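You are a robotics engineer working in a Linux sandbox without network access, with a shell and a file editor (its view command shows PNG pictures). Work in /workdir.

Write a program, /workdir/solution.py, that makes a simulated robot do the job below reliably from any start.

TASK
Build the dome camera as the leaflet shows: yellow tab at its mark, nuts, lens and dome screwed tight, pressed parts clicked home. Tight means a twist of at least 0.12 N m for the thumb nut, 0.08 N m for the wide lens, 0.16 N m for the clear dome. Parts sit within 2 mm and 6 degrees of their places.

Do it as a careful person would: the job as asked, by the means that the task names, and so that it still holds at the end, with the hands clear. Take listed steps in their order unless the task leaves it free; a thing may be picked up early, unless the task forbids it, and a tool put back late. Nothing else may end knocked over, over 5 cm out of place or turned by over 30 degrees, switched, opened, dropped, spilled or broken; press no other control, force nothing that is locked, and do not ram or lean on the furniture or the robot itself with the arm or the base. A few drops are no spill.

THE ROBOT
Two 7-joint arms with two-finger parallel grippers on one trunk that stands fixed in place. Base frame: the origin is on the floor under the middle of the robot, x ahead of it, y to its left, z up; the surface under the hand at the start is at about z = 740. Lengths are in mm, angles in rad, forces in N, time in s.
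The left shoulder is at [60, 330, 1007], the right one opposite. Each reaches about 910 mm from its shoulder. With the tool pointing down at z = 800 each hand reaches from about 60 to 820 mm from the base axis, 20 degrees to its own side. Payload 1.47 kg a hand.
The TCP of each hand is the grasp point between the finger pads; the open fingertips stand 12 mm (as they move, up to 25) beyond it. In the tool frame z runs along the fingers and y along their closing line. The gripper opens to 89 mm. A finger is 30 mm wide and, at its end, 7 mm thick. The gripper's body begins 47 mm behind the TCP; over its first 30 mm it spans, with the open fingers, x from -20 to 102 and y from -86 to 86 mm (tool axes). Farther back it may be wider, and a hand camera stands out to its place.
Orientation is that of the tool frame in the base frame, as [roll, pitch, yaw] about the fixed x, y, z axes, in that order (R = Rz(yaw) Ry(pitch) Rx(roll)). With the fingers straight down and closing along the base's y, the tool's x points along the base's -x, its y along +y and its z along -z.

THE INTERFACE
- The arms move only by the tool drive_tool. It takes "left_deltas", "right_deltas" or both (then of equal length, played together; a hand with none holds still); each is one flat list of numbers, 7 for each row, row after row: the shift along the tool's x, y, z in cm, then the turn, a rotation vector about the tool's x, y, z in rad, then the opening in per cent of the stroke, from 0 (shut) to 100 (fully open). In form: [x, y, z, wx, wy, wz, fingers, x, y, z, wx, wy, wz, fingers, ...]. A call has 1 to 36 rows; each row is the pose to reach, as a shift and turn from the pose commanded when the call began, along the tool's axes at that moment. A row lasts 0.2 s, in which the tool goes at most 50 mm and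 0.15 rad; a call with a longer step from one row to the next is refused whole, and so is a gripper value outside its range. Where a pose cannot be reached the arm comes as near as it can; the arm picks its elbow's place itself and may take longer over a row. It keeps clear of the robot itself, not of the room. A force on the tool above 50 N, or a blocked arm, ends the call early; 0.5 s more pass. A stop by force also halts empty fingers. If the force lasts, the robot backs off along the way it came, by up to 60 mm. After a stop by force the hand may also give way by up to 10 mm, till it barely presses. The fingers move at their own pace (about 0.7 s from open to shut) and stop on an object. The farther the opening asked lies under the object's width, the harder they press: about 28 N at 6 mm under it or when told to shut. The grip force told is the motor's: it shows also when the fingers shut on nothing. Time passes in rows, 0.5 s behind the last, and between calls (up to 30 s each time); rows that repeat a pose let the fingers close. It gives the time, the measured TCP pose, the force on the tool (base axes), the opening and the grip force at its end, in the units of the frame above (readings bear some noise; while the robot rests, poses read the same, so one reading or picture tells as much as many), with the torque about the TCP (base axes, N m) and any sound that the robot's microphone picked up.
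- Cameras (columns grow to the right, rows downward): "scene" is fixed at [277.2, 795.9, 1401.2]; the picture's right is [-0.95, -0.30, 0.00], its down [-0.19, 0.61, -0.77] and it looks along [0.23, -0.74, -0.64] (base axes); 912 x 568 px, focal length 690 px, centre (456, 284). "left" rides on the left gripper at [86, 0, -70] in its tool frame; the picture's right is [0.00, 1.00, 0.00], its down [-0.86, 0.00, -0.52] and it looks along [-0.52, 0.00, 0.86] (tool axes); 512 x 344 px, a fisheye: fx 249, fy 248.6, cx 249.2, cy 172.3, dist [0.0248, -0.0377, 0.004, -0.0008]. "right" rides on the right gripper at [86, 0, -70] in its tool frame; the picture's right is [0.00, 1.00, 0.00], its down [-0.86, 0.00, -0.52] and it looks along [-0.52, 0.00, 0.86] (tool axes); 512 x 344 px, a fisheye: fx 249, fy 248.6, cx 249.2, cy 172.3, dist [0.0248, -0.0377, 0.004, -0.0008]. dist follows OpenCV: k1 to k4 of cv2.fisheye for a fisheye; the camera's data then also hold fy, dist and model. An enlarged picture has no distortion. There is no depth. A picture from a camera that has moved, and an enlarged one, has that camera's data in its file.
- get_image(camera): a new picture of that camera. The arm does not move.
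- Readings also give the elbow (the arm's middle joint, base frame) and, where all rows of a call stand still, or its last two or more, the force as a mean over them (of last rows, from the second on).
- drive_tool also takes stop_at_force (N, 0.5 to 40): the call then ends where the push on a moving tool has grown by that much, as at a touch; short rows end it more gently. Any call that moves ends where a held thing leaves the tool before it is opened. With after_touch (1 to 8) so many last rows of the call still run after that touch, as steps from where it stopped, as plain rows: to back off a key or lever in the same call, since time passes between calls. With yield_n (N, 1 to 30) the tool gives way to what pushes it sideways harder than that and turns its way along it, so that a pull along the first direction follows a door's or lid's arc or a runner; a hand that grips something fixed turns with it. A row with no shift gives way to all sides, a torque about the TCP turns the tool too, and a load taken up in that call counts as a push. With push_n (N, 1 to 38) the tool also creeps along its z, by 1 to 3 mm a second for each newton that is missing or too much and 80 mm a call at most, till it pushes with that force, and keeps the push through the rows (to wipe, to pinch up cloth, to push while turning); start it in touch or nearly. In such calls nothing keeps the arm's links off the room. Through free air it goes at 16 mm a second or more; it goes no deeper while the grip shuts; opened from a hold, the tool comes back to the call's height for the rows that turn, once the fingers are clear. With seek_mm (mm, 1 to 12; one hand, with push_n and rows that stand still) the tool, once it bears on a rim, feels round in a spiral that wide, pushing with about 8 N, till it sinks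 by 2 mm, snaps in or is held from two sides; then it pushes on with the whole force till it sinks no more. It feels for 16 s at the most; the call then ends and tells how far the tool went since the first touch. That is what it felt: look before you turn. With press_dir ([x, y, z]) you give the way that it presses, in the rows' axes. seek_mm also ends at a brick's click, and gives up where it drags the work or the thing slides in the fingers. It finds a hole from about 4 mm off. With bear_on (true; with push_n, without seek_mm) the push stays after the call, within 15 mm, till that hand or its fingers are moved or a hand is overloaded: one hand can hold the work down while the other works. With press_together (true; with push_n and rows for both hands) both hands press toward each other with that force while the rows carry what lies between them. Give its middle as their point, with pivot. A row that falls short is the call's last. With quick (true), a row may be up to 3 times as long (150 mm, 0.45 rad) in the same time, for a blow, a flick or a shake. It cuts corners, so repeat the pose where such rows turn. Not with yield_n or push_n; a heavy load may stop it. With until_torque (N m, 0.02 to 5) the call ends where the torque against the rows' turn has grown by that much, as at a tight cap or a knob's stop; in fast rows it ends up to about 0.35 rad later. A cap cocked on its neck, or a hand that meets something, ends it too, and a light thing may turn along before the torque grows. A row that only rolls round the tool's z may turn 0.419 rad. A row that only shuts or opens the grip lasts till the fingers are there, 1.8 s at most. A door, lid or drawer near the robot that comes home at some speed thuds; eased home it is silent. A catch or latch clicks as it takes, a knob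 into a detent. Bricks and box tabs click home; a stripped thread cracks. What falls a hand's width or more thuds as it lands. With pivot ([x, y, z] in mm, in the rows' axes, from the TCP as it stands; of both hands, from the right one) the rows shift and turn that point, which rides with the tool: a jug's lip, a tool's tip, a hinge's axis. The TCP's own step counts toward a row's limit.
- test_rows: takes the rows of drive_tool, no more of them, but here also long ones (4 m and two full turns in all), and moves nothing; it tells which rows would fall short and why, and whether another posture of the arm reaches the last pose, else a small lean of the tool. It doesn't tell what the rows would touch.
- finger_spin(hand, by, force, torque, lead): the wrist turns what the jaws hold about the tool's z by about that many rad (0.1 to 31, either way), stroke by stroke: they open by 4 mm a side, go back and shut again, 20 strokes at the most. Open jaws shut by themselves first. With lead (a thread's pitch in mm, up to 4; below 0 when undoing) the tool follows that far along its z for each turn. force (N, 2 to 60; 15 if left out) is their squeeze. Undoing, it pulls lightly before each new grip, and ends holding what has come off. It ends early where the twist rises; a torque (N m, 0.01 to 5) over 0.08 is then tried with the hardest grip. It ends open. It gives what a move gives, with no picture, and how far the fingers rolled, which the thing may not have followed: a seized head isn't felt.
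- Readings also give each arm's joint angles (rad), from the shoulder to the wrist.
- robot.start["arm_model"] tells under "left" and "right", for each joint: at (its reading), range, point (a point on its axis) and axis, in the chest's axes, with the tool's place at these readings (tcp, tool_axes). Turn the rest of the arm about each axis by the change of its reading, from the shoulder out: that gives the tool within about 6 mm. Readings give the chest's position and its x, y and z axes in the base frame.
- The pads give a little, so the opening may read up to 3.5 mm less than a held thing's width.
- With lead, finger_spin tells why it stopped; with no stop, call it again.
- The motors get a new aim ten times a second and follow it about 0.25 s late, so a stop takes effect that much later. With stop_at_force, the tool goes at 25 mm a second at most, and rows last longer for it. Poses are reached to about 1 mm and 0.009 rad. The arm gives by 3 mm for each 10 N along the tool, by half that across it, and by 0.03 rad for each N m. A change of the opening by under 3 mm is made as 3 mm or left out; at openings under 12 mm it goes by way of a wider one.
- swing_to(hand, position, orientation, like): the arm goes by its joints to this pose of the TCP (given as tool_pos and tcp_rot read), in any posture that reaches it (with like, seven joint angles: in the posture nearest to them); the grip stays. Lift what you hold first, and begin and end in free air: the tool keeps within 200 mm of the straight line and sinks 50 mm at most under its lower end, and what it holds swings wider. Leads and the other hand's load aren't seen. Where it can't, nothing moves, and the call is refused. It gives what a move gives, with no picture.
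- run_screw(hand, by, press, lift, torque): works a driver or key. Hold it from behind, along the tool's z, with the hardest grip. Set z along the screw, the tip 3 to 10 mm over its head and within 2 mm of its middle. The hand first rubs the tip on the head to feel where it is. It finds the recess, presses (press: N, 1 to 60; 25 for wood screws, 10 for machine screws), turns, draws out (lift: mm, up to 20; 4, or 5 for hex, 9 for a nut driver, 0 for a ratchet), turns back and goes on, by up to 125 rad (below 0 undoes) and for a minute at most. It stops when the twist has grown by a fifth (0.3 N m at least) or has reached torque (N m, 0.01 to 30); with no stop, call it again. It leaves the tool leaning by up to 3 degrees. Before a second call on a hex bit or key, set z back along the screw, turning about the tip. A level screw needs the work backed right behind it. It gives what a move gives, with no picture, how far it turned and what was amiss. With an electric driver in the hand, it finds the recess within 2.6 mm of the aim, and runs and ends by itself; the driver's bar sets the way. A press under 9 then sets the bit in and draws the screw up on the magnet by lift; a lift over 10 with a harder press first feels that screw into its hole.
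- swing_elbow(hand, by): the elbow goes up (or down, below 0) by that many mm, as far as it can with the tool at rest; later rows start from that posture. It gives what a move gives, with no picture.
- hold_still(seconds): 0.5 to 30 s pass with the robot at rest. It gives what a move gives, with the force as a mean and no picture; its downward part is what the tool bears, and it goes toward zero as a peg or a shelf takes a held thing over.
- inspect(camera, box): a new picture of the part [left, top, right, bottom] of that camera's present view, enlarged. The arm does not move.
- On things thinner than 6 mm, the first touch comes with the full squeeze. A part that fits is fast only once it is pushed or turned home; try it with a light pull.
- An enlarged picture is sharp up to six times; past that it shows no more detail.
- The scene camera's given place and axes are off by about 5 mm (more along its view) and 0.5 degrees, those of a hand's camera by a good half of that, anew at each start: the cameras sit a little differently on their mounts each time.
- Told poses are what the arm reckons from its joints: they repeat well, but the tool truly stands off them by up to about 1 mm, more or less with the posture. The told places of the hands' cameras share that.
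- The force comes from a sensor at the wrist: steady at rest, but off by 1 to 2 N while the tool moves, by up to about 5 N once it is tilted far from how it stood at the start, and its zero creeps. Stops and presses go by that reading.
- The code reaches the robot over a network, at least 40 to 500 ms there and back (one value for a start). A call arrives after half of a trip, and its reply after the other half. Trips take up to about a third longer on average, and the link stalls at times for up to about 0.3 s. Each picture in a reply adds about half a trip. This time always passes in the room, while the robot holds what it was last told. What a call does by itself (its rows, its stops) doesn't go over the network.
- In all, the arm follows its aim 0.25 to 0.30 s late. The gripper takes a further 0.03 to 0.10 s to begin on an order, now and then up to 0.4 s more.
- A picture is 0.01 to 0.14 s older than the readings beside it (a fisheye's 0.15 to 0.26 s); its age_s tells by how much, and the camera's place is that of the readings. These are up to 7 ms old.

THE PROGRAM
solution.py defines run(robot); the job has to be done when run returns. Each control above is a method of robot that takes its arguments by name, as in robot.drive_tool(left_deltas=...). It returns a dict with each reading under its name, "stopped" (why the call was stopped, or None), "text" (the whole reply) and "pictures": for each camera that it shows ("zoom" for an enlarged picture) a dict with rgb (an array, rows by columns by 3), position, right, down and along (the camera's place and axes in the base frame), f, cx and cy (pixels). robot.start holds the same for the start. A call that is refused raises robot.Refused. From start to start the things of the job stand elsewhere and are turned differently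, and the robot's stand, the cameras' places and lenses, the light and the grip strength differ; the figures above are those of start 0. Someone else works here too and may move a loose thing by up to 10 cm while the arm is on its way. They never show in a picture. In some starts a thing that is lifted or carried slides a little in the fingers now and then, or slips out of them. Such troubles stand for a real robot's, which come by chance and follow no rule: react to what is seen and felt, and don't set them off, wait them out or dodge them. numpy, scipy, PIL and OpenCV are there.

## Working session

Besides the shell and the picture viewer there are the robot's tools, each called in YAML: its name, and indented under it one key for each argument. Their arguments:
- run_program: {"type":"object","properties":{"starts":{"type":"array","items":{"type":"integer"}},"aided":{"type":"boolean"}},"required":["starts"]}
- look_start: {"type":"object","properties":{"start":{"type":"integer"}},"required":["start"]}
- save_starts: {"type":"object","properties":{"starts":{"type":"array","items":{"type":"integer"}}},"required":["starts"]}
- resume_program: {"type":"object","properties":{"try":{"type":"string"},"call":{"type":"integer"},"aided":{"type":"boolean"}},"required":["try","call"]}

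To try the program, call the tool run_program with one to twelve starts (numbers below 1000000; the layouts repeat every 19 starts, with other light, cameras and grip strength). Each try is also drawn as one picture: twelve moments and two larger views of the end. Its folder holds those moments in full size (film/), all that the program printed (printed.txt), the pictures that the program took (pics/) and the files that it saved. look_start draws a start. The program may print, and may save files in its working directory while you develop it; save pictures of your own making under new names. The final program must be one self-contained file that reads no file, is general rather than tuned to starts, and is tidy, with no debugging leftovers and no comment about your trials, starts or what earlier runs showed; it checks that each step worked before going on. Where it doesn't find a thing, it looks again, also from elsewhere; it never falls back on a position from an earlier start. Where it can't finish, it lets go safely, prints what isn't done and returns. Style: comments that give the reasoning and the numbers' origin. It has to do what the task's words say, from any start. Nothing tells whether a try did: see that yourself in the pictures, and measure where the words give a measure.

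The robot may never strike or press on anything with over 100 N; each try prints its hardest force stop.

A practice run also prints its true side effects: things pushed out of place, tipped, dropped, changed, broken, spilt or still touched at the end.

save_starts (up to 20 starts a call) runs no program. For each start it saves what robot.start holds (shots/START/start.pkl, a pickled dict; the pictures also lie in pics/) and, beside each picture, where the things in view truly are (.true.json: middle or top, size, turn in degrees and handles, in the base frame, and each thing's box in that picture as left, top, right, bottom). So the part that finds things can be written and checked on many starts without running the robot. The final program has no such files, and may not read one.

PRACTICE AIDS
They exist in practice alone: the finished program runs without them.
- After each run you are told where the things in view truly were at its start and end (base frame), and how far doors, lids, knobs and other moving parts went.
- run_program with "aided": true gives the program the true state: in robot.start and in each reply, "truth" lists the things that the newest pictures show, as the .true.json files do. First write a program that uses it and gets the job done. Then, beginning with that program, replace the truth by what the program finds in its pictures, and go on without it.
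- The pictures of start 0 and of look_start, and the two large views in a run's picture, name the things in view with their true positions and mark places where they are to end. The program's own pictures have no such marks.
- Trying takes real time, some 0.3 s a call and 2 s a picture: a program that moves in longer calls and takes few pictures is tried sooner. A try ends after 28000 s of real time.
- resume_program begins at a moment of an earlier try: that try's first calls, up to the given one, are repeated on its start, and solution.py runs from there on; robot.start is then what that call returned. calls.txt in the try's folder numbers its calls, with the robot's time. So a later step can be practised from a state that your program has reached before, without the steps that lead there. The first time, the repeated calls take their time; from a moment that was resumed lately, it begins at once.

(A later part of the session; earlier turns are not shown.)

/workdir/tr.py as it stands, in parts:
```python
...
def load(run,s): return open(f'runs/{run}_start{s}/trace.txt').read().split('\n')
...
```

```bash
cd /workdir; cat src/g_job*
```

```text
# ----------------------------------------------------------------------------------------------
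# Looking, taking and putting down
# ----------------------------------------------------------------------------------------------
Load = namedtuple("Load", "kind width held origin")
# From 960 mm a picture covers 300 mm ahead by 320 mm across. The second round looks between the first one's places.
SURVEY_ROUNDS = ([(336, 120), (486, 120), (650, 120), (650, 420), (486, 420), (336, 420)],
                 [(400, 20), (570, 20), (570, 270), (570, 520), (400, 520), (400, 270)])


class Worker:
    def __init__(self, robot):
        self.link = Link(robot)
        self.hands = [Hand(self.link, side) for side in ("left", "right")]
        self.bench = Bench()

    def other(self, hand):
        return self.hands[hand is self.hands[0]]

    def safe_height(self, hand, start, end):
        """The TCP's height at which a hand and its load pass 12 mm over what stands between two poses."""
        def over(points, radius):
            return self.bench.top_along(start.at, end.at, radius) + 12 - min((points @ p.axes[2]).min() for p in (start, end))

        fingers, body = hand_points(min(hand.gap, hand.opening))
        if hand.load:
            # A load is carried low, so that it does not fall far if it slips.
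            lowest = np.r_[fingers, hand.load.held.outer(circle(0, 0, 0, hand.load.kind.radius))]
            return max(over(lowest, np.linalg.norm(lowest[:, :2], axis=1).max() + 20), over(body, 200))
        # An empty hand also clears the tallest loose part, wherever someone may have put it.
        return max(over(fingers, 80), over(body, 200), TRAY_FLOOR + DOME.height + 33)

    def move_over(self, hand, tool):
        """Takes a hand over all things and round the leaflet, till it hangs over a pose."""
        if not hand.load:
            hand.raise_elbow()
        for _ in range(2):
            start, stops = hand.pose, [tool]
            if abs(hand.wrist_at(tool) - hand.wrist_at(start)) > 0.3:
                stops[:0] = [self.bench.off_leaflet(p) for p in (start, tool) if self.bench.off_leaflet(p) is not p]
            for stop in stops:
                stop = stop.at_height(max(stop.at[2], self.safe_height(hand, stop, stop)))
                arrived = hand.travel(stop, self.safe_height(hand, hand.pose, stop), 24 if hand.load else 45)
            if arrived:
                return
            hand.raise_elbow()
        self.bench.failures.append((hand.side, tool))
        raise Trouble(f"the {hand.side} hand does not reach its place")

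    def park(self, hand):
        spot = np.array([380.0, 380.0 * hand.outward, 980.0])
        if np.linalg.norm(hand.pose.at - spot) > 30:
            yaw = yaw_of(hand.pose) + hand.azimuth(spot) - hand.azimuth(hand.pose.at)
            self.move_over(hand, Pose(spot, tool_axes(yaw - hand.outward * 0.4 * hand.wrist)))

    def approach(self, hand, tool):
        self.park(self.other(hand))
        self.move_over(hand, tool)

    def survey(self):
        """Looks over the whole table; a second time, from other places, if something is missing."""
        views = []
        for places in SURVEY_ROUNDS:
            for hand in self.hands:
                self.park(self.other(hand))
                for x, y in places:
                    hand.opening = STROKE
                    hand.travel(hand.hanging(x, hand.outward * y, 960), 960)
                    views.append(hand.view((121, 0, 377, 220)))
                    if hand.mount is MOUNT:
                        hand.calibrate()
                        views[-1].camera = views[-1].tool * hand.mount
            if not self.bench.learn(views):
                break
        if not self.bench.work:
            raise Trouble(f"the {self.bench.stage.name} is not to be seen")

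    def find_work(self, hand, stud=None):
        """Measures where the work stands now: it is light, and each step shifts or turns it a little.

        If it may have swung round one of its studs, the place of its middle tells by how much.
        """
        bench, shape = self.bench, self.bench.work_shape()
        pose = bench.work.at_height(bench.floor(bench.work.at))
        view = hand.look(pose.at + 15 * UP, 68)
        if hand.load:
            view = view.behind(hand.load.kind.drums(view.tool * hand.load.held, 1.0))
        pose = slide_onto(view, shape, pose, 22 if stud else 7)
        if stud:
            pose = Pose.upright(pose.at, heading(bench.work.outer(stud) - pose.at) - heading(stud))
        elif bench.stage.marks:
            pose = slide_onto(view, shape, turn_onto(view, shape, pose, 0.6), 1.5)
        fit = settle([(view, shape)], pose, (5, 5, 0.3, 1e-3, 1e-3, 0.05 if bench.stage.marks else 1e-3))
        if fit.support < 0.4:
            raise Trouble(f"the {bench.stage.name} is not where it was")
        bench.work = Pose.upright(fit.pose.at, fit.pose.yaw)
        return bench.work

    def find_part(self, hand, thing, pose):
        kind = thing.kind
        near = [solid for solid in self.bench.solids(thing) if solid.distance(pose.at) < kind.radius + 40]
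        view = hand.look(pose.at + kind.height / 2 * UP, kind.radius + 14).behind(near)
        pose = slide_onto(view, kind.shape, pose.at_height(self.bench.floor(pose.at)), 7)
        if kind.marks:
            pose = turn_onto(view, kind.shape, pose, 0.3)
        fit = settle([(view, kind.shape)], pose, (5, 5, 0.4, 1e-3, 1e-3, 0.1 if kind.marks else 1e-3))
        if fit.support < 0.4:
            raise Trouble(f"the {kind.name} is not where it was")
        return Pose.upright(fit.pose.at, fit.pose.yaw)

    def find_load(self, hand):
        """Measures how the held part sits between the fingers."""
        load, kind = hand.load, hand.load.kind
        if not hand.holds(load.width):
            raise Trouble(f"the {kind.name} is no longer in the hand")
        view = hand.look((hand.pose * load.held).at + kind.height / 2 * UP, kind.radius + 10)
        prior = view.tool * load.held
        slack = (1, 1, 0.4, 0.02, 0.02, 0.04 if kind is BOARD else 1e-3)
        fit = settle([(view, kind.shape)], slide_onto(view, kind.shape, prior, 2.5), slack, prior=prior)
        if fit.support < 0.35 or apart(fit.pose.at, prior.at) > 2:
            raise Trouble(f"the {kind.name} has slid in the fingers")
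        held = Pose(view.tool.inner(fit.pose.at), load.held.axes @ turn(wrap(fit.pose.yaw - prior.yaw) * UP))
        hand.load = load._replace(held=held)

    def close_on(self, hand, tool, width):
        """Goes down round a part of this width and shuts the jaws on it."""
        hand.go(tool.at_height(hand.pose.at[2]))
        if hand.lower(tool, 5) < 1.5:
            hand.settle_at(tool, 0.7)
            hand.set_gap(0)
            if hand.holds(width):
                return
        self.bench.failures.append((hand.side, tool))
        raise Trouble("the fingers do not get round the part")

    def pick(self, plan):
        hand, grip, thing = plan.hand, plan.grip, plan.thing
        hand.opening = grip.width + SPARE
        self.approach(hand, plan.start * grip.held.inverse())
        pose = self.find_work(hand) if thing.kind is self.bench.stage else self.find_part(hand, thing, plan.start)
        self.close_on(hand, pose * grip.held.inverse(), grip.width)
        # The jaws centre the part between them; along their pads it stays where it was seen.
        seen = hand.pose.inner(pose.at)
        hand.load = Load(thing.kind, grip.width, Pose((seen[0], grip.held.at[1], seen[2]), grip.held.axes), pose)
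        self.bench.forget(thing)

    def let_go(self, hand, width):
        hand.set_gap(width + SPARE)
        hand.load = None
        hand.go(hand.pose.at_height(max(hand.pose.at[2], self.safe_height(hand, hand.pose, hand.pose))), 12)

    def put_down(self, hand, pose):
        tool = pose * hand.load.held.inverse()
        self.move_over(hand, tool)
        hand.lower(tool.shifted(4 * UP), 4)
        hand.lower(tool.shifted(-3 * UP), 1.2, 5)
        self.let_go(hand, hand.load.width)

    def relay(self, plan):
        """Moves a loose part to another place on the table."""
        self.pick(plan)
        self.put_down(plan.hand, plan.goal)
        self.bench.loose.append(plan.thing._replace(pose=plan.goal))
        return self.bench.loose[-1]

    def withdraw(self):
        """Puts back what a hand carries, lets go of all else, and parks both hands."""
        for hand in self.hands:
            if hand.load and hand.holds(hand.load.width):
                with contextlib.suppress(Trouble):
                    self.put_down(hand, hand.load.origin)
            hand.load = None
            if hand.pose.at[2] < 900:
                hand.set_gap(hand.gap + SPARE if hand.gap > 1.2 else 0)
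                hand.go(hand.pose * Pose((0, 0, -45)), 12)
        for hand in self.hands:
            with contextlib.suppress(Trouble):
                self.park(hand)


# ----------------------------------------------------------------------------------------------
# The steps of the leaflet
# ----------------------------------------------------------------------------------------------
PECKS = [np.zeros(3), *circle(0, 0, 0, 0.8, 6)]
SWING = 1.1  # rad to either side: any farther, and a finger that turns a nut meets the board's column


class Builder(Worker):
    def best_plan(self, things, goals, hands):
        """A part is built in with the fingers upright, if it has such a grip."""
        kind = things[0].kind
        grips = [grip for grip in GRIPS[kind] if grip.held.lean < 0.1] or GRIPS[kind]
        return min((self.bench.plan(thing, goals, hands, grips) for thing in things), key=lambda plan: plan.cost)

    def loose(self, kind):
        things = [thing for thing in self.bench.loose if thing.kind.part is kind]
        if not things:
            raise Trouble(f"no {kind.name} is to be seen")
        return things

    def bring_near(self, kind, goals):
        """Plans a part's way to the work. One that is far off or hemmed in is first moved to a free spot."""
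        things = [self.stand_card(thing) if thing.kind is FLAT_CARD else thing for thing in self.loose(kind)]
        direct = self.best_plan(things, goals, self.hands)
        if direct.cost < 25:
            return direct
        spot = self.bench.free_spots(direct.thing, self.hands)[0]
        with self.bench.leaving_out(direct.thing):
            moved = [Thing(kind, Pose.upright(spot, yaw), 1) for yaw in (TURNS[::4] if kind.marks else [0])]
            onward = self.best_plan(moved, goals, self.hands)
        ends = [onward.thing.pose] if kind.marks else [Pose.upright(spot, yaw) for yaw in TURNS]
        relay = min((self.bench.plan(thing, ends, self.hands, GRIPS[kind]) for thing in things), key=lambda p: p.cost)
        if relay.cost + onward.cost > direct.cost - 15:
            return direct
        return self.best_plan([self.relay(relay)], goals, self.hands)

    def stand_card(self, thing):
        """Lays the card with its lower edge away from a shoulder, where there is room, and tips it onto that edge."""
        bench, solids = self.bench, self.bench.solids(thing)
        options = [(hand, thing.pose) for hand in self.hands]
        options += [(hand, Pose.upright(spot, hand.azimuth(spot) - math.pi / 2))
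                    for spot in bench.free_spots(thing, self.hands)[::10] for hand in self.hands]
        hand, pose = min(options, key=lambda o: bench.costs(o[0], TIPPING_GRIP, [o[1], o[1] * TIPPED], solids).sum())
        if pose is not thing.pose:
            thing = self.relay(bench.plan(thing, [pose], self.hands, GRIPS[FLAT_CARD]))
        self.pick(Plan(0, hand, TIPPING_GRIP, thing, thing.pose, None))
        flat = hand.load.origin
        self.put_down(hand, flat * TIPPED)
        bench.loose.append(Thing(CARD, flat * STOOD, 1))
        return bench.loose[-1]

    def work_spot(self, within):
        """The best place on the bare table for the work, and how much better it is than the present one."""
        bench = self.bench
        thing = Thing(bench.stage, bench.work, 1)
        spots = [spot for spot in bench.free_spots(thing, self.hands, within) if spot[2] == TABLE and spot[0] > 415]
        spots = np.array([bench.work.at, *spots[:1]])
        unease = bench.unease(spots, thing, self.hands)
        return spots[unease.argmin()], unease[0] - unease.min()

    def place_base(self):
        """Moves the base to where both hands reach it with room to spare, unless it stands there already."""
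        bench = self.bench
        spot, gain = self.work_spot(math.inf)
        if gain > 15:
            goals = [Pose.upright(spot, yaw) for yaw in TURNS]
            plan = bench.plan(Thing(BASE, bench.work, 1), goals, self.hands, GRIPS[BASE])
            self.pick(plan)
            bench.work = None
            self.put_down(plan.hand, plan.goal)
            bench.work = plan.goal

    def screw_side(self, hand):
        """The side of the work from which a hand screws: the other hand then has room to come in from opposite."""
        return hand.azimuth(self.bench.work.at) + 1.35 * hand.outward

    def present(self, hand, step):
        """Turns the work on the table, by the board's column, till a nut's stud is on this hand's side."""
        bench = self.bench
        yaw = self.screw_side(hand) - heading(step.seat)
        if step.kind is NUT and abs(wrap(bench.work.yaw - yaw)) > 0.3:
            goal = Pose.upright(self.work_spot(25)[0], yaw)
            self.pick(bench.plan(Thing(DECK, bench.work, 1), [goal], [hand], GRIPS[DECK]))
            held, width, hand.load = hand.load.held, hand.load.width, None
            hand.travel((goal * held.inverse()).at_height(hand.pose.at[2]), hand.pose.at[2], 10)
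            bench.work = hand.pose * held
            self.let_go(hand, width)
            self.find_work(hand)

    def screw_axis(self, hand, step):
        """A frame on a thread's axis; its x points to the side from which the hand works."""
        work = self.bench.work
        axis = work.outer((*step.seat[:2], 0))
        return Pose.upright(axis, heading(axis - work.at) if step.kind is NUT else self.screw_side(hand))

    def put_on(self, step):
        """Fetches a step's part and sets it into its place; gives the hand that did it."""
        bench, kind, screwed = self.bench, step.kind, isinstance(step.fastening, Thread)
        rest = np.array([*step.seat[:2], step.rest])
        goals = [bench.work * Pose.upright(rest + 30 * screwed * UP, yaw) for yaw in ([0] if kind.marks else TURNS)]
        plan = self.bring_near(kind, goals)
        hand = plan.hand
        if screwed:
            self.present(hand, step)
            goal = self.screw_axis(hand, step) * Pose.upright(step.rest * UP, math.pi + 0.45)
            plan = self.best_plan([plan.thing], [goal], [hand])
        place = bench.work.inverse() * plan.goal
        self.pick(plan)
        if not any(self.insert(hand, step, self.take_aim(hand, place)) for _ in range(3)):
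            bench.failures.append((hand.side, hand.pose))
            raise Trouble(f"the {kind.name} does not go in")
        bench.fitted.append(step)
        width, axis, hand.load = hand.load.width, (hand.pose * hand.load.held).at, None
        if screwed:
            self.stroke(hand, axis, 0.9, step.fastening.snug)
        self.let_go(hand, width)
        return hand

    def take_aim(self, hand, place):
        """Measures the work and the held part from one pose, so that the camera's errors cancel."""
        tool = self.bench.work * place * hand.load.held.inverse()
        aside = tool.shifted((33 + 0.3 * hand.load.kind.radius) * level(yaw_of(tool)))
        self.approach(hand, aside.at_height(self.safe_height(hand, aside, tool)))
        self.find_load(hand)
        return self.find_work(hand) * place * hand.load.held.inverse()

    def insert(self, hand, step, tool):
        """Lowers the held part to its rest, pecking round the aim if it meets the rim; tells if it went in."""
        hover = tool.shifted((step.entry + 2 - step.rest) * UP)
        hand.go(tool.at_height(hand.pose.at[2]), 24)
        if hand.lower(hover, 5) > 1.5:
            return False
        deep = 3 + min(2.5, 0.55 * (step.entry - step.rest))
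        for peck in PECKS:
            hand.settle_at(hover.shifted(peck))
            if hand.lower(tool.shifted(peck - 3 * UP), 1.2, deep) < deep:
                return True
            hand.go(hand.pose.at_height(hover.at[2]), 5)
        return False

    def standing_proud(self, hand, step):
        """How far a step's part stands over its seat, by a picture. One that is not there has to be fetched anew."""
        bench, kind = self.bench, step.kind
        # The fingers move on past the part, out of the camera's sight of it.
        yaw = yaw_of(hand.pose)
        self.approach(hand, Pose(bench.work.outer(step.seat) + 35 * level(yaw), tool_axes(yaw)))
        seat = self.find_work(hand) * Pose(step.seat)
        blinds = [drum for other in bench.fitted if other is not step
                  for drum in other.kind.drums(bench.work * Pose(other.seat), -0.5)]
        view = hand.look(seat.at + kind.height / 2 * UP, kind.radius + 12).behind(blinds)
        poses = [seat.shifted(z * UP) for z in np.arange(-1, step.rest - step.seat[2] + 3, 0.4)]
        fit = settle([(view, kind.shape)], best_of(view, kind.shape, poses),
                     (0.5, 0.5, 1, 0.01, 0.01, 0.1 if kind.marks else 1e-3))
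        if fit.support < 0.3 or apart(fit.pose.at, seat.at) > 2:
            bench.fitted.remove(step)
            raise Trouble(f"the {kind.name} is not in its place")
        return fit.pose.at[2] - seat.at[2]

    def press_home(self, hand, step):
        """Presses a part with the fingertips. The task's push fits take up to 45 N; the robot stops at 50 N."""
        bench, grip = self.bench, grip_at(step.fastening.gap, step.fastening.z * UP)
        poses = [bench.work * Pose.upright((*step.seat[:2], step.rest), yaw) for yaw in TURNS]
        tools = [pose * grip.held.inverse() for pose in poses]
        costs = bench.costs(hand, grip, poses, bench.solids()) + [abs(hand.wrist_at(t) - hand.wrist) for t in tools]
        tool, hand.opening = tools[costs.argmin()], grip.width
        self.approach(hand, tool)
        hand.lower(tool.shifted(4 * UP), 5)
        hand.settle_at(tool.shifted(4 * UP), 0.6)
        hand.press(tool, 47)
        hand.go(tool.at_height(self.safe_height(hand, tool, tool)), 12)

    def stroke(self, hand, axis, angle, snug):
        """Shuts the jaws and turns them clockwise with a light push; tells if the twist rose to `snug`."""
        start, hand.opening = hand.pose, 0
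        arc = [start.swung(axis, -a) for a in np.linspace(0, angle, math.ceil(angle / 0.38) + 1)]
        push = hand.push(5)
        stopped = hand.drive([start, *(p.shifted(push) for p in arc), arc[-1].shifted(0.2 * push)],
                             quick=True, until_torque=snug)
        return bool(stopped)

    def wrench(self, hand, step, offset):
        """The pose in which a hand turns a part: its camera outward, its fingers `offset` mm out from the axis."""
        thread = step.fastening
        return self.screw_axis(hand, step) * grip_at(thread.width, thread.z * UP, math.pi, 0, -offset).held.inverse()

    def wind_back(self, hand, step, offset, angle):
        """Opens the jaws and turns them to an angle, counted anticlockwise from the middle of their swing."""
        axis, tool = self.screw_axis(hand, step).at, self.wrench(hand, step, offset)
        now, hand.opening = wrap(yaw_of(hand.pose) - yaw_of(tool)), step.fastening.width + SPARE - 2
        back = [tool.swung(axis, a) for a in np.linspace(now, angle, 2 + int(abs(angle - now) / 0.38))]
        hand.drive([hand.pose, *back[1:], back[-1], back[-1]], quick=True)

    def run_down(self, hand, step, proud):
        """Turns a nut, lens or dome stroke by stroke till it is snug.

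        A stroke also stops now and then where the part only binds. So a stop counts if the part's height
        says that it is near its seat, or if it comes three times in a row.
        """
        thread, stops = step.fastening, 0
        left = proud / thread.pitch * math.tau
        while left > -12 and stops < (1 if left < 8 else 3):
            self.wind_back(hand, step, thread.offset, SWING)
            start = yaw_of(hand.pose)
            stopped = self.stroke(hand, self.screw_axis(hand, step).at, 2 * SWING, thread.snug)
            if not hand.holds(thread.width):
                raise Trouble(f"the {step.kind.name} is no longer between the fingers")
            left -= max(0.5, wrap(start - yaw_of(hand.pose) - SWING) + SWING)
            stops = stops + 1 if stopped else 0
            if step.kind is NUT and (stopped or left < 8):
                self.find_work(hand, step.seat)

    def hold_down(self, hand, side, step):
        """Leans a hand's shut fingertips on the work, from opposite `side`."""
        radius, z, lean, force = step.fastening.hold
        axes = turn((side + math.pi - hand.outward * math.pi / 2) * UP) @ turn((-hand.outward * lean, 0, 0)) @ DOWN
        tool = Pose(self.bench.work.at - radius * level(side) + z * UP - tip_depth(0) * axes[:, 2], axes)
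        hand.opening = 0
        # It takes its posture while still well away from the other arm.
        self.move_over(hand, Pose(hand.pose.at, axes))
        self.move_over(hand, tool * Pose((0, 0, -80)))
        hand.go(tool.shifted(5 * UP) * Pose((0, 0, -8)), 20)
        hand.go(tool.shifted(5 * UP), 5, stop_at_force=6)
        if not 0.5 < hand.lower(tool.shifted(-5 * UP), 1.2, 8) < 8:
            raise Trouble("the holding hand finds no hold")
        way = unit(0.15 * level(side) - UP) @ axes
        hand.drive([hand.pose] * 6, push_n=force, bear_on=True, press_dir=[float(v) for v in way])

    def tighten(self, hand, step):
        """Twists a part on, by the wrist's torque reading, while the other hand holds; gives the twist reached."""
        thread, helper, axis = step.fastening, self.other(hand), self.screw_axis(hand, step)
        twist, turned, holding = 0.0, math.inf, False
        for _ in range(40):
            # To keep clear of the other hand, this one stands 9 mm back and swings only 0.35 rad to either side.
            if turned > 0.66:
                self.wind_back(hand, step, 9, 0.35)
                zero, turned = hand.twist(axis.at), 0.0
                hand.set_gap(0)
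            if not holding:
                self.hold_down(helper, axis.yaw, step)
                holding = True
            angle = min(0.7 - turned, max(0.06, 0.35 * (1 - twist / thread.tight)))
            if hand.drive([hand.pose.swung(axis.at, -share * angle) for share in (0.33, 0.67, 1, 1, 1)]):
                raise Trouble("the hands are in each other's way")
            twist, turned = max(twist, hand.twist(axis.at) - zero), turned + angle
            if twist >= thread.tight:
                break
        hand.set_gap(thread.width + SPARE)
        helper.go(helper.pose * Pose((0, 0, -80)), 12)
        return twist

    def screw_home(self, hand, step, proud):
        thread = step.fastening
        self.present(hand, step)
        hand.opening = thread.width + SPARE
        self.approach(hand, self.wrench(hand, step, thread.offset))
        self.close_on(hand, self.wrench(hand, step, thread.offset), thread.width)
        self.run_down(hand, step, proud)
        twist = self.tighten(hand, step)
        self.let_go(hand, thread.width)
        if twist < 0.85 * thread.tight:
            raise Trouble(f"the {step.kind.name} does not get tight")

    def do(self, step, clicks):
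        bench = self.bench
        if bench.stage is BASE:
            self.place_base()
        if step in bench.fitted:
            hand = min(self.hands, key=lambda h: apart(h.shoulder, bench.work.at))
            hand.opening = 60
            self.approach(hand, hand.hanging(*bench.work.at[:2], 0))
        else:
            hand = self.put_on(step)
        proud = self.standing_proud(hand, step)
        if step.fastening:
            if isinstance(step.fastening, Thread):
                self.screw_home(hand, step, proud)
            elif self.link.clicks == clicks:
                self.press_home(hand, step)
            proud = self.standing_proud(hand, step)
        if proud > 2:
            raise Trouble(f"the {step.kind.name} stands {proud:.1f} mm too high")

    def build(self):
        """Does the steps in order. After any trouble it lets go, looks over the table and tries again."""
        lost = True
        for step in STEPS:
            clicks = self.link.clicks
            for _ in range(5):
                try:
                    if lost:
                        self.survey()
                    lost = False
                    self.do(step, clicks)
                    break
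                except Trouble as trouble:
                    print(f"{step.kind.name}: {trouble}")
                    lost = True
                    self.withdraw()
            else:
                return STEPS[STEPS.index(step):]
        return []


def run(robot):
    builder = Builder(robot)
    undone = builder.build()
    builder.withdraw()
    print("Not done: " + ", ".join(step.kind.name for step in undone) if undone else "The dome camera is built.")
```

```bash
cd /workdir; cat xlog.py; cat mock.py; cat tr.py
```

```text
# ---------------- development only: tracing ----------------
import time, pickle, os, traceback, json
np.set_printoptions(precision=2, suppress=True, linewidth=200)
_T=open('trace.txt','w',buffering=1); _S=dict(n=0,clock=0,depth=0,truth=[],link=None,fit=None,t0=time.time())
def log(*a): print('%4d %6.1f'%(_S['n'],_S['clock']),' '*_S['depth'],*a,file=_T)
_call0=Link.call
def _slouch(r,s):
    P=Pose(r[s+'_tool_pos'],Rotation.from_euler('xyz',r[s+'_tcp_rot']).as_matrix()); o=1 if s=='left' else -1
    return wrap(r[s+'_joint angles'][6]-o*(yaw_of(P)-heading(P.at-(60,330*o,0)))-math.pi)
def _call(self,name,**k):
    _S['n']+=1; _S['link']=self
    before=self.reading
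    r=_call0(self,name,**k)
    if 'clock' in r: _S['clock']=r['clock']
    if r.get('truth'): _S['truth']=r['truth']
    extra=' '.join(l for l in r['text'].split('\n') if not l.startswith(('left_','right_','chest','clock','left joints','right joints','stopped in','stops so','truth')))
    if name=='drive_tool':
        s='left' if 'left_deltas' in k else 'right'; o=' '.join('%s=%s'%(a[:5],b) for a,b in k.items() if not a.endswith('deltas') and a not in('press_dir','quick'))
        P=Pose(r[s+'_tool_pos'],Rotation.from_euler('xyz',r[s+'_tcp_rot']).as_matrix())
        log('.',s[0].upper(),len(k[s+'_deltas'])//7,P.at,'y%.2f l%.2f w%.2f s%.2f'%(yaw_of(P),P.lean,r[s+'_joint angles'][6],_slouch(r,s)),'g%.1f/%.0f'%(r[s+'_finger_gap'],r.get(s+'_gripper_force',0)),np.array(r[s+'_ft_force']),o or '',('STOP '+r['stopped'].split('; the comm')[0].replace('stopped in ','').replace('the force on the tool changed by as much as was asked','force').replace('the torque grew by the amount asked','torque').replace(' (%s hand)'%s,'')[:110]) if r['stopped'] else '',extra[:140])
    elif name=='swing_elbow': s=k['hand']; log('. ELBOW',s,'%.2f -> %.2f'%(_slouch(before,s),_slouch(r,s)),np.array(r[s+'_tool_pos'])-before[s+'_tool_pos'],r['stopped'] or '',extra[:100])
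    elif 'heard' in extra: log('.',name,extra[-80:])
    return r
Link.call=_call
_view0=Hand.view; _V=open('views.jsonl','w',buffering=1)
def _view(self,box):
    v=_view0(self,box); v.n=_S['n']
    print(json.dumps(dict(n=v.n,side=self.side,gap=self.gap,cam=[v.camera.at.tolist(),v.camera.axes.tolist()],tool=[v.tool.at.tolist(),v.tool.axes.tolist()],truth=_S['truth'])),file=_V)
    return v
Hand.view=_view
_NAME={'base':'camera base','board':'round board','housing':'camera shell','base with its board':'camera base','base with its housing':'camera base'}
def _err(kind,p):
    c=[t for t in _S['truth'] if t['name']==_NAME.get(kind.name,kind.name) and 'centre' in t]
    if not c: return ''
    t=min(c,key=lambda t:apart(t['centre'],p.at))
    return 'true-fit %s yaw %.1f'%(np.r_[t['centre'][:2],t['foot_top_z'][0]]-p.at,math.degrees(wrap(math.radians(t['yaw'])-p.yaw)))
_settle0=settle
def settle(sights,pose,slack,*a,**k):
    f=_settle0(sights,pose,slack,*a,**k)
    if _S.get('kind'):
        kind=_S['kind'][-1]; pr=k.get('prior') or _S['exp'][-1]
        log('FIT',kind.name,'view',getattr(sights[0][0],'n','?'),f.pose.at,'yaw %.1f lean %.3f sup %.2f n %d'%(math.degrees(f.pose.yaw),f.pose.lean,f.support,f.count),'moved',f.pose.at-pr.at,'%.1f'%math.degrees(wrap(f.pose.yaw-pr.yaw)),_err(kind,f.pose))
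    return f
_S['kind']=[]; _S['exp']=[]
def _fmt(x):
    if isinstance(x,Hand): return x.side
    if isinstance(x,Step): return '%s@%s'%(x.kind.name,np.array(x.seat))
    if isinstance(x,Kind): return x.name
    if isinstance(x,Thing): return '%s%s'%(x.kind.name,x.pose.at.round())
    if isinstance(x,Plan): return 'Plan(%.1f %s %s y%.2f held%s lean%.2f -> %s)'%(x.cost,x.hand.side,_fmt(x.thing),x.start.yaw,x.grip.held.at,x.grip.held.lean,x.goal and (x.goal.at,round(x.goal.yaw,2)))
    if isinstance(x,Pose): return '%s'%x.at
    if isinstance(x,(float,np.floating)): return '%.3f'%x
    if isinstance(x,list): return '[%d]'%len(x)
    return str(x)
def _wrap(cls,name,ctx=None):
    f0=getattr(cls,name)
    def f(self,*a,**k):
        if not ctx or name=='standing_proud': log(name.upper(),*map(_fmt,a))
        if ctx: c=ctx(self,*a); _S['kind'].append(c[0]); _S['exp'].append(c[1])
        _S['depth']+=1
        try: r=f0(self,*a,**k)
        except Trouble as e:
            if not hasattr(e,'logged'): log('TROUBLE',name,e); e.logged=True
            raise
        finally:
            _S['depth']-=1
            if ctx: _S['kind'].pop(); _S['exp'].pop()
        if r is not None and (not ctx or name=='standing_proud'): log('=',name,_fmt(r))
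        return r
    setattr(cls,name,f)
for _n in 'survey pick put_down relay withdraw close_on'.split(): _wrap(Worker,_n)
for _n in 'stand_card present insert press_home run_down hold_down tighten do'.split(): _wrap(Builder,_n)
_wrap(Worker,'find_work',lambda s,h,*a:(s.bench.stage,s.bench.work))
_wrap(Worker,'find_part',lambda s,h,t,p:(t.kind,p))
_wrap(Worker,'find_load',lambda s,h:(h.load.kind,h.pose*h.load.held))
_wrap(Builder,'standing_proud',lambda s,h,st:(st.kind,s.bench.work*Pose(st.seat)))
_wrap(Hand,'lower')
_tw0=Hand.twist
def _tw(self,p):
    r=_tw0(self,p); log('twist %.3f'%r); return r
Hand.twist=_tw
_mf0=mount_from_fingers
def mount_from_fingers(v):
    r=_mf0(v); log('CAL',r[0].at,'sup %.2f'%r[1]); return r
_learn0=Bench.learn
def _learn(self,views):
    m=_learn0(self,views)
    log('LEARN',len(views),'missing',[k.name for k in m],'work',self.work and (self.work.at,round(self.work.yaw,2)),'leaflet',[(l.pose.at[0].round(),round(l.pose.yaw,2)) for l in self.leaflet],'trays',len(self.trays))
    log('  ',' '.join('%s%s%.2f'%(t.kind.name.split()[-1]+('(st)' if t.kind is CARD else ''),t.pose.at[:2].round(),t.score) for t in self.loose))
    return m
Bench.learn=_learn
_run0=run
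def run(robot):
    try: _run0(robot)
    except Exception as e: log(traceback.format_exc()); print('CRASH',repr(e))
    finally: log('END real %.0f cpu %.0f'%(time.time()-_S['t0'],time.process_time()))
import sys,os,pickle,glob
os.makedirs('tmp/mock',exist_ok=True)
src=''.join(open(f).read() for f in sorted(glob.glob('src/[a-y]*.py')))
maps=pickle.load(open('tmp/maps.pkl','rb'))
exec(compile(src,'src','exec'))
def slide_onto(v,s,p,r): return p
def turn_onto(v,s,p,r): return p
def best_of(v,s,p): return p[2]
def settle(s,p,*a,**k): return Fit(p,1,50)
def mount_from_fingers(v): return Pose(MOUNT.at,MOUNT.axes),1
def learn(self,views):
    m=maps[START]; K=POSTURES+[BASE]
    self.trays=[Box(Pose(*p),l,h) for p,l,h in m['trays']]; self.leaflet=[Box(Pose(*p),l,h) for p,l,h in m['leaf']]; self.table=m['table']
    if not self.work:
        T=[Thing(K[i],Pose(*p),1) for i,p in zip(m['things'],m['poses'])]
        self.loose=[t for t in T if t.kind is not BASE]; self.work=[t.pose for t in T if t.kind is BASE][0]
    return []
Bench.learn=learn
Hand.holds=lambda s,w: True
_low=Hand.lower
def low(self,t,pace,enough=1.5):
    if enough>4: t=t.shifted(3*UP)
    _low(self,t,pace,enough); return 3.0 if enough>4 else 0.0
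Hand.lower=low
TW=[0]
def tw(s,p): TW[0]+=0.05; return TW[0]
Hand.twist=tw
class Robot:
    class Refused(Exception): pass
    def __init__(s):
        s.P={'left':Pose((373,273,1084),DOWN),'right':Pose((446,-122,1048),DOWN)}; s.g={'left':88.7,'right':88.7}; s.t=0; s.n=0; s.pics=0; s.strokes=0
        s.start=s.reply(); s.start['pictures']={k:dict(f=249,fy=249,cx=249,cy=172,dist=[0,0,0,0]) for k in s.P}
    def w(s,k):
        o=1 if k=='left' else -1; p=s.P[k]
        return wrap((yaw_of(p)-heading(p.at-(60,330*o,0)))*o-3.14)
    def reply(s,stopped=None):
        r=dict(text='',stopped=stopped,clock=round(s.t,1))
        for k,p in s.P.items():
            r.update({k+'_tool_pos':list(p.at),k+'_tcp_rot':list(Rotation.from_matrix(p.axes).as_euler('xyz')),k+'_finger_gap':s.g[k],k+'_ft_force':[0,0,0],k+'_torque':[0,0,0],k+'_joint angles':[0]*6+[s.w(k)]})
        return r
    def drive_tool(s,**k):
        side='left' if 'left_deltas' in k else 'right'; R=np.array(k[side+'_deltas']).reshape(-1,7); m=3 if k.get('quick') else 1
        assert len(R)<=36,len(R)
        P0=s.P[side]; last=P0; w=s.w(side)
        for r in R:
            P=P0*Pose(r[:3]*10,turn(r[3:6])); d=last.inverse()*P
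            assert np.linalg.norm(d.at)<=50*m and np.linalg.norm(turn_of(d.axes))<=0.15*m,(d.at,turn_of(d.axes)); last=P
            s.P[side]=P
            if abs(s.w(side)-w)>3 or abs(s.w(side))>3.05: s.wr=getattr(s,'wr',0)+1; log('WRIST',w,s.w(side))
            w=s.w(side); s.t+=max(0.2,np.linalg.norm(d.at)/25 if 'stop_at_force' in k else 0)
        s.g[side]=R[-1,6]*STROKE/100; s.t+=0.8; s.n+=1
        if 'until_torque' in k:
            s.strokes+=1
            if s.strokes%15==0: return s.reply('torque')
        return s.reply()
    def swing_elbow(s,**k): return s.reply()
    def inspect(s,camera,box):
        A=(s.P[camera]*MOUNT).axes; s.t+=0.6; s.pics+=1
        return dict(text='',pictures=dict(zoom=dict(rgb=np.zeros((9,9,3),np.uint8),f=500,cx=4,cy=4,right=A[:,0],down=A[:,1],along=A[:,2])))
os.chdir('tmp/mock')
exec(compile(open('/workdir/xlog.py').read(),'xlog','exec'))
for START in [int(a) for a in sys.argv[1:]] or maps:
    _T=open('trace%d.txt'%START,'w',buffering=1)
    r=Robot(); t=time.process_time(); run(r)
    L=open('trace%d.txt'%START).read().split('\n')
    import re as _re
    picks=[_re.search(r'Plan\(([\d.]+) (\w+) ([a-z ]+)',l).groups() for l in L if 'PICK' in l]
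    print(START,'t %.0f calls %d pics %d cpu %.0f wr %d'%(r.t,r.n,r.pics,time.process_time()-t,getattr(r,'wr',0)),' '.join('%s%s:%.0f'%(h[0].upper(),n.split()[-1][:4],float(c)) for c,h,n in picks))
import sys,re
def load(run,s): return open(f'runs/{run}_start{s}/trace.txt').read().split('\n')
def short(l):
    l=re.sub(r'\s+',' ',l).replace('[ ','[').replace(' ]',']').replace('base with its board','deck').replace('base with its housing','shell').replace('out of reach, approached as far as the arm can','OOR').replace('array(','').replace('np.float64','')
    return l.strip()
if __name__=='__main__':
    run,s=sys.argv[1:3]; L=load(run,s); a=sys.argv[3]
    if a.isdigit():
        b=int(sys.argv[4]); pat=sys.argv[5] if len(sys.argv)>5 else None
        for l in L:
            m=re.match(r' *(\d+) ',l)
            if m and int(a)<=int(m[1])<=b and not re.search(r'LOWER|= lower',l) and not (pat and re.search(pat,l)): print(short(l)[:230])
    else:
        n=int(sys.argv[4]); k=int(sys.argv[5]) if len(sys.argv)>5 else 1
        idx=[i for i,l in enumerate(L) if re.search(a,l)]
        for i in idx[:k]:
            for l in L[max(0,i-n):i+1]: print(short(l)[:250])
            print('--')
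```

```bash
cd /workdir; ls runs | tail -12; ls runs/036_start40 | head; head -c 1500 runs/036_start40/calls.txt; python3 - <<'E'
import pickle,pprint
d=pickle.load(open('shots/0/start.pkl','rb'))
pprint.pprint(d['arm_model'],width=200,compact=True)
print([k for k in d])
E
```

```text
035_start25
035_start26
035_start27
035_start28
036_start39
036_start40
036_start41
036_start42
036_start43
036_start44
036_start45
036_start46
calls.txt
film
film.png
pics
printed.txt
solution.py
trace.txt
views.jsonl
1 3.8 s drive_tool
2 6.4 s drive_tool
3 6.7 s inspect
4 8.8 s drive_tool
5 9.1 s inspect
6 11.5 s drive_tool
7 11.8 s inspect
8 14.2 s drive_tool
9 14.6 s inspect
10 17.9 s drive_tool
11 18.2 s inspect
12 20.4 s drive_tool
13 22.3 s drive_tool
14 23.7 s drive_tool
15 24.1 s inspect
16 27.5 s drive_tool
17 29.7 s drive_tool
18 31.2 s drive_tool
19 31.5 s inspect
20 34.1 s drive_tool
21 36.1 s drive_tool
22 37.7 s drive_tool
23 38.0 s inspect
24 40.5 s drive_tool
25 42.1 s drive_tool
26 43.6 s drive_tool
27 43.9 s inspect
28 45.6 s swing_elbow
29 49.1 s drive_tool
30 52.9 s drive_tool
31 53.2 s inspect
32 55.3 s drive_tool
33 55.6 s inspect
34 58.0 s drive_tool
35 58.4 s inspect
36 60.8 s drive_tool
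37 61.1 s inspect
38 64.3 s drive_tool
39 64.7 s inspect
40 66.9 s drive_tool
41 68.7 s drive_tool
42 70.2 s drive_tool
43 70.5 s inspect
44 73.9 s drive_tool
45 76.4 s drive_tool
46 77.8 s drive_tool
47 78.2 s inspect
48 80.6 s drive_tool
49 82.7 s drive_tool
50 84.1 s drive_tool
51 84.4 s inspect
52 86.9 s drive_tool
53 88.5 s drive_tool
54 90.0 s drive_tool
55 90.3 s inspect
56 118.0 s swing_elbow
57 122.2 s drive_tool
58 124.5 s drive_tool
59 124.8 s inspect
60 126.3 s drive_tool
61 129.7 s drive_tool
62 131.4 s drive_tool
63 133.7 s drive_tool
64 134.0 s inspect
65 134.5 s inspect
66 136.3 s drive_tool
67 138.0 s drive_tool
68 142.9 s drive_tool
69 144.2 s drive_tool
70 146.3 s drive_tool
71 147.6 s swing_elbow
72 149.5 s drive_tool
73 149.8 s inspect
74 150.5 s inspect
75 152.{'left': {'at': [0.91036, -0.64996, -0.50719, 2.19074, -0.29775, 1.53729, -2.63772],
          'axis': [[0.0, 0.0, -1.0], [0.7897, 0.6135, 0.0], [0.3712, -0.4779, -0.7961], [0.4531, 0.8416, -0.2939], [-0.8753, 0.4825, 0.032], [0.4827, 0.8758, -0.0007], [-0.001, 0.0014, 1.0]],
          'point': [[60.0, 330.0, 0.0], [60.0, 330.0, 0.0], [-48.8, 470.0, 233.3], [-6.2, 456.8, 261.0], [306.7, 310.4, 324.1], [306.7, 310.4, 324.1], [373.3, 273.6, 227.2]],
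          'range': [[-3.05433, 3.05433], [-2.02458, 2.05949], [-3.05433, 3.05433], [-0.05236, 3.15905], [-3.05433, 3.05433], [-1.65806, 3.10669], [-3.05433, 3.05433]],
          'slides': [False, False, False, False, False, False, False],
          'tcp': [373.5, 273.3, 77.4],
          'tool_axes': [[-1.0, -0.0002, -0.001], [-0.0002, 1.0, -0.0014], [0.001, -0.0014, -1.0]]},
 'right': {'at': [0.7484, -0.14347, -0.23719, 1.95826, -0.03578, 1.32261, -2.61939],
           'axis': [[0.0, 0.0, 1.0], [-0.6805, 0.7328, 0.0], [-0.1048, -0.0973, 0.9897], [-0.491, 0.8705, 0.0336], [0.8403, 0.4835, -0.2452], [-0.4989, 0.8666, -0.0011], [0.0009, -0.0007, -1.0]],
           'point': [[60.0, -330.0, 0.0], [60.0, -330.0, 0.0], [29.3, -358.5, 290.0], [74.7, -333.2, 297.3], [380.3, -160.4, 288.4], [380.3, -160.4, 288.4], [446.3, -122.6, 191.4]],
           'range': [[-3.05433, 3.05433], [-2.02458, 2.05949], [-3.05433, 3.05433], [-0.05236, 3.15905], [-3.05433, 3.05433], [-1.65806, 3.10669], [-3.05433, 3.05433]],
           'slides': [False, False, False, False, False, False, False],
           'tcp': [446.4, -122.7, 41.6],
           'tool_axes': [[-1.0, -0.0001, -0.0009], [-0.0001, 1.0, -0.0007], [0.0009, -0.0007, -1.0]]}}
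['stopped', 'text', 'clock', 'left_tool_pos', 'left_tcp_rot', 'left_ft_force', 'left_torque', 'left_finger_gap', 'left_gripper_force', 'left_joint angles', 'left_elbow', 'right_tool_pos', 'right_tcp_rot', 'right_ft_force', 'right_torque', 'right_finger_gap', 'right_gripper_force', 'right_joint angles', 'right_elbow', 'chest position', 'chest axes', 'pictures', 'arm_model']
```

```bash
cd /workdir; for s in 39 40 41 42 43 44 45 46; do echo "== $s"; cat runs/036_start$s/printed.txt | cut -c1-110 | head -20; done
```

```text
== 39
radio card: the right hand does not reach its place
drying capsule: the right hand does not reach its place
drying capsule: the right hand does not reach its place
drying capsule: the right hand does not reach its place
microphone: the fingers do not get round the part
infrared ring: the right hand does not reach its place
infrared ring: the right hand does not reach its place
infrared ring: the right hand does not reach its place
Not done: drying capsule, infrared ring, wide lens, light seal, housing, dome liner, clear dome
== 40
thumb nut: the base with its board is not where it was
thumb nut: the thumb nut stands 2.2 mm too high
thumb nut: the thumb nut stands 2.1 mm too high
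thumb nut: the thumb nut stands 2.7 mm too high
thumb nut: the thumb nut does not get tight
radio card: the fingers do not get round the part
radio card: the left hand does not reach its place
radio card: the left hand does not reach its place
drying capsule: the left hand does not reach its place
drying capsule: the left hand does not reach its place
drying capsule: the left hand does not reach its place
microphone: the left hand does not reach its place
microphone: the left hand does not reach its place
microphone: the left hand does not reach its place
night module: the left hand does not reach its place
night module: the left hand does not reach its place
night module: the left hand does not reach its place
Not done: thumb nut, thumb nut, radio card, drying capsule, microphone, night module, infrared ring, wide lens
== 41
infrared ring: the base with its board is not where it was
infrared ring: the base with its board is not to be seen
infrared ring: the base with its board is not to be seen
wide lens: the base with its board is not to be seen
wide lens: the base with its board is not to be seen
wide lens: the base with its board is not to be seen
light seal: the base with its board is not to be seen
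light seal: the base with its board is not to be seen
Not done: infrared ring, wide lens, light seal, housing, dome liner, clear dome
== 42
thumb nut: the thumb nut does not get tight
radio card: the right hand does not reach its place
Not done: thumb nut
== 43
spacer sleeve: the fingers do not get round the part
night module: the right hand was stopped on its way: stopped in row 10 (right hand): the held thing left the t
light seal: the left hand does not reach its place
dome liner: the dome liner stands 4.0 mm too high
clear dome: the left hand does not reach its place
clear dome: the left hand does not reach its place
Not done: clear dome
== 44
spacer sleeve: the right hand was stopped on its way: stopped in row 10 (right hand): the held thing left the 
spacer sleeve: no spacer sleeve is to be seen
spacer sleeve: no spacer sleeve is to be seen
spacer sleeve: the spacer sleeve is not where it was
Not done: spacer sleeve, board, thumb nut, thumb nut, thumb nut, radio card, drying capsule, microphone, night
== 45
thumb nut: the base with its board is not where it was
radio card: the radio card does not go in
radio card: the radio card does not go in
drying capsule: the drying capsule stands 2.4 mm too high
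wide lens: the holding hand finds no hold
light seal: the right hand was stopped on its way: stopped in row 6 (right hand): the held thing left the tool
light seal: the right hand does not reach its place
Not done: housing, dome liner, clear dome
== 46
thumb nut: the right hand does not reach its place
thumb nut: the right hand does not reach its place
thumb nut: the right hand does not reach its place
wide lens: the wide lens does not get tight
clear dome: the clear dome does not get tight
Not done: thumb nut, wide lens, clear dome
```

```bash
cd /workdir; for s in 39 40 41 42 43 44 45 46; do tail -1 runs/036_start$s/trace.txt; done; for s in 19 20 21 22 23 24 25 26 27 28; do tail -1 runs/035_start$s/trace.txt 2>/dev/null; done; grep -h "held thing" runs/03[56]_start*/trace.txt | grep STOP | cut -c1-200; for s in 43 44 45; do python3 tr.py 036 $s "STOP.*held thing" 7 1; done
```

```text
1236 2389.2  END real 5515 cpu 162
1493 2392.0  END real 6029 cpu 122
1429 2522.1  END real 5912 cpu 278
1101 2357.6  END real 7400 cpu 75
1304 2559.4  END real 7189 cpu 149
 304  711.7  END real 1177 cpu 190
1527 2530.6  END real 6834 cpu 149
1272 2253.8  END real 7560 cpu 109
 455  988.9  END real 2390 cpu 115
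 644 1321.1  END real 3540 cpu 154
 285  607.5  END real 1608 cpu 39
 360  735.4  END real 1579 cpu 92
 398  949.1  END real 2234 cpu 75
 532 1103.8  END real 2727 cpu 110
 965 2063.1    . R 3 [586.1 -64.8 829.7] y-2.97 l0.01 w0.54 s0.24 g31.7/0 [0.  0.6 0. ]  STOP row 3: the held thing left the tool 
1001 2131.8    . R 3 [586.4 -63.3 799.1] y3.05 l0.00 w0.78 s0.21 g60.2/0 [0.1 0.4 0. ]  STOP row 3: the held thing left the tool 
 744 1527.2   . R 23 [490.9  37.7 833. ] y-1.70 l0.00 w-0.66 s0.07 g0.0/23 [ 0.3  0.2 -0.3]  STOP row 10: the held thing left the tool 
 848 1716.2    . R 3 [441.4 -79.3 819.6] y-3.10 l0.00 w0.71 s0.17 g28.3/0 [ 0.   0.1 -0.5]  STOP row 3: the held thing left the tool 
1019 2043.9    . R 3 [441.5 -79.3 830.3] y-2.05 l0.00 w-0.81 s-0.30 g32.0/0 [ 0.1 -0.1 -0.2]  STOP row 3: the held thing left the tool 
1054 2103.6    . R 3 [441.  -79.2 799.5] y-2.85 l0.00 w0.02 s-0.27 g58.0/0 [ 0.  -0.2 -0.1]  STOP row 3: the held thing left the tool 
1087 2156.8    . R 3 [440.1 -79.6 829.2] y1.60 l0.01 w1.98 s-0.15 g35.6/0 [-0.9 -0.7  3.2]  STOP row 1: the held thing left the tool 
1161 2280.4    . R 3 [440.9 -79.3 829.2] y-0.26 l0.00 w-2.24 s0.06 g34.8/0 [-0.5  0.2  2.9]  STOP row 2: the held thing left the tool 
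  57  121.3   . R 11 [ 501.6 -107.3  806.8] y2.57 l0.01 w1.19 s0.15 g0.0/22 [ 0.   0.  -0.3]  STOP row 10: the held thing left the tool 
1195 1986.1    . R 3 [526.1  26.7 819.6] y-1.82 l0.01 w-0.46 s0.21 g28.4/0 [-1.2  0.  -0.4]  STOP row 3: the held thing left the tool 
1337 2255.9   . R 22 [ 468.7 -321.6  851.2] y-3.14 l0.79 w-0.99 s-1.00 g0.0/22 [-2.   1.1  0.8]  STOP row 6: the held thing left the tool 
1520 2521.2    . L 3 [528.1  26.5 831.2] y0.29 l0.00 w-2.14 s0.13 g31.9/0 [ 0.8 -0.6 -0.1]  STOP row 3: the held thing left the tool 
 914 1638.6    . L 3 [578.2  42.9 819.5] y1.77 l0.00 w-0.89 s-0.02 g28.0/0 [-0.1  0.7 -0.6]  STOP row 3: the held thing left the tool 
1077 1923.6    . R 3 [571.7  45.  833.6] y-2.86 l0.03 w0.35 s0.01 g30.8/0 [-1.1  0.7 -1.3]  STOP row 2: the held thing left the tool 
1111 1975.3    . R 3 [572.6  45.6 798. ] y1.61 l0.00 w2.03 s-0.13 g57.5/0 [-1.2  0.4 -0.8]  STOP row 3: the held thing left the tool 
1154 2038.6    . R 3 [569.3  43.8 831.4] y-1.00 l0.02 w-1.41 s0.09 g34.5/0 [-1.5  0.5 -0.5]  STOP row 1: the held thing left the tool 
740 1518.7 FIT night module view 740 [498.51 95.75 748.09] yaw -46.8 lean 0.000 sup 0.55 n 218 moved [0.72 -0.73 -0.01] 1.8 true-fit [-0.51 -0.75 -0.09] yaw -7.2
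740 1518.7 CLOSE_ON right [498.51 95.75 784.45] 14
741 1520.4 . R 2 [498.3 95.6 826.6] y-2.39 l0.00 w0.06 s0.04 g22.0/0 [0.3 0.1 -0.4]
741 1520.4 LOWER [498.51 95.75 784.45] 5
742 1523.2 . R 10 [498.7 95.4 784.9] y-2.38 l0.01 w0.04 s0.03 g22.0/0 [0.2 0.3 0.] stop_=4
742 1523.2 = lower 0.450
743 1524.4 . R 1 [498.8 95.5 784.6] y-2.38 l0.01 w0.04 s0.03 g14.8/28 [0.3 0.1 0.]
744 1527.2 . R 23 [490.9 37.7 833.] y-1.70 l0.00 w-0.66 s0.07 g0.0/23 [0.3 0.2 -0.3] STOP row 10: the held thing left the tool
--
53 112.3 FIT spacer sleeve view 53 [517.07 1.78 740.15] yaw 165.0 lean 0.000 sup 1.00 n 125 moved [-0.19 1.83 -0.15] -0.0 true-fit [0.93 -1.78 -0.15] yaw -107.0
53 112.3 CLOSE_ON right [517.07 1.78 770.] 13
54 114.1 . R 2 [517.2 1.6 827.5] y2.88 l0.01 w1.09 s0.20 g20.3/0 [0.1 -0.3 -0.3]
54 114.1 LOWER [517.07 1.78 770.] 5
55 117.5 . R 13 [517.3 1.7 769.6] y2.88 l0.00 w1.12 s0.23 g20.3/0 [-0.6 -0.3 -0.2] stop_=4
55 117.5 = lower -0.395
56 118.8 . R 1 [517.4 1.6 769.7] y2.88 l0.00 w1.12 s0.23 g12.3/28 [-0.4 -0.1 -0.4]
57 121.3 . R 11 [501.6 -107.3 806.8] y2.57 l0.01 w1.19 s0.15 g0.0/22 [0. 0. -0.3] STOP row 10: the held thing left the tool
--
1188 1977.5 = lower 4.341
1189 1978.6 . R 3 [525.7 26.4 819.4] y-1.82 l0.00 w-0.47 s0.20 g28.1/0 [-1.1 -0.3 3.9]
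1190 1979.8 . R 3 [525.6 26.4 819.3] y-1.82 l0.01 w-0.47 s0.20 g28.1/0 [-1.2 0.1 8.1]
1191 1981.0 . R 3 [525.5 26.6 819.3] y-1.82 l0.01 w-0.45 s0.21 g28.4/1 [-1.4 0. 12.2]
1192 1982.1 . R 3 [525.4 26.7 819.2] y-1.82 l0.01 w-0.45 s0.21 g28.7/2 [-2.1 -1.1 16.5]
1193 1983.8 . R 3 [525.5 26.7 819.3] y-1.82 l0.02 w-0.45 s0.21 g26.4/3 [-2.4 -1.1 19.8]
1194 1985.0 . R 3 [525.2 26.4 818.] y-1.82 l0.02 w-0.45 s0.22 g26.7/4 [-2.3 -1.3 23.] heard: snap
1195 1986.1 . R 3 [526.1 26.7 819.6] y-1.82 l0.01 w-0.46 s0.21 g28.4/0 [-1.2 0. -0.4] STOP row 3: the held thing left the tool
--
```

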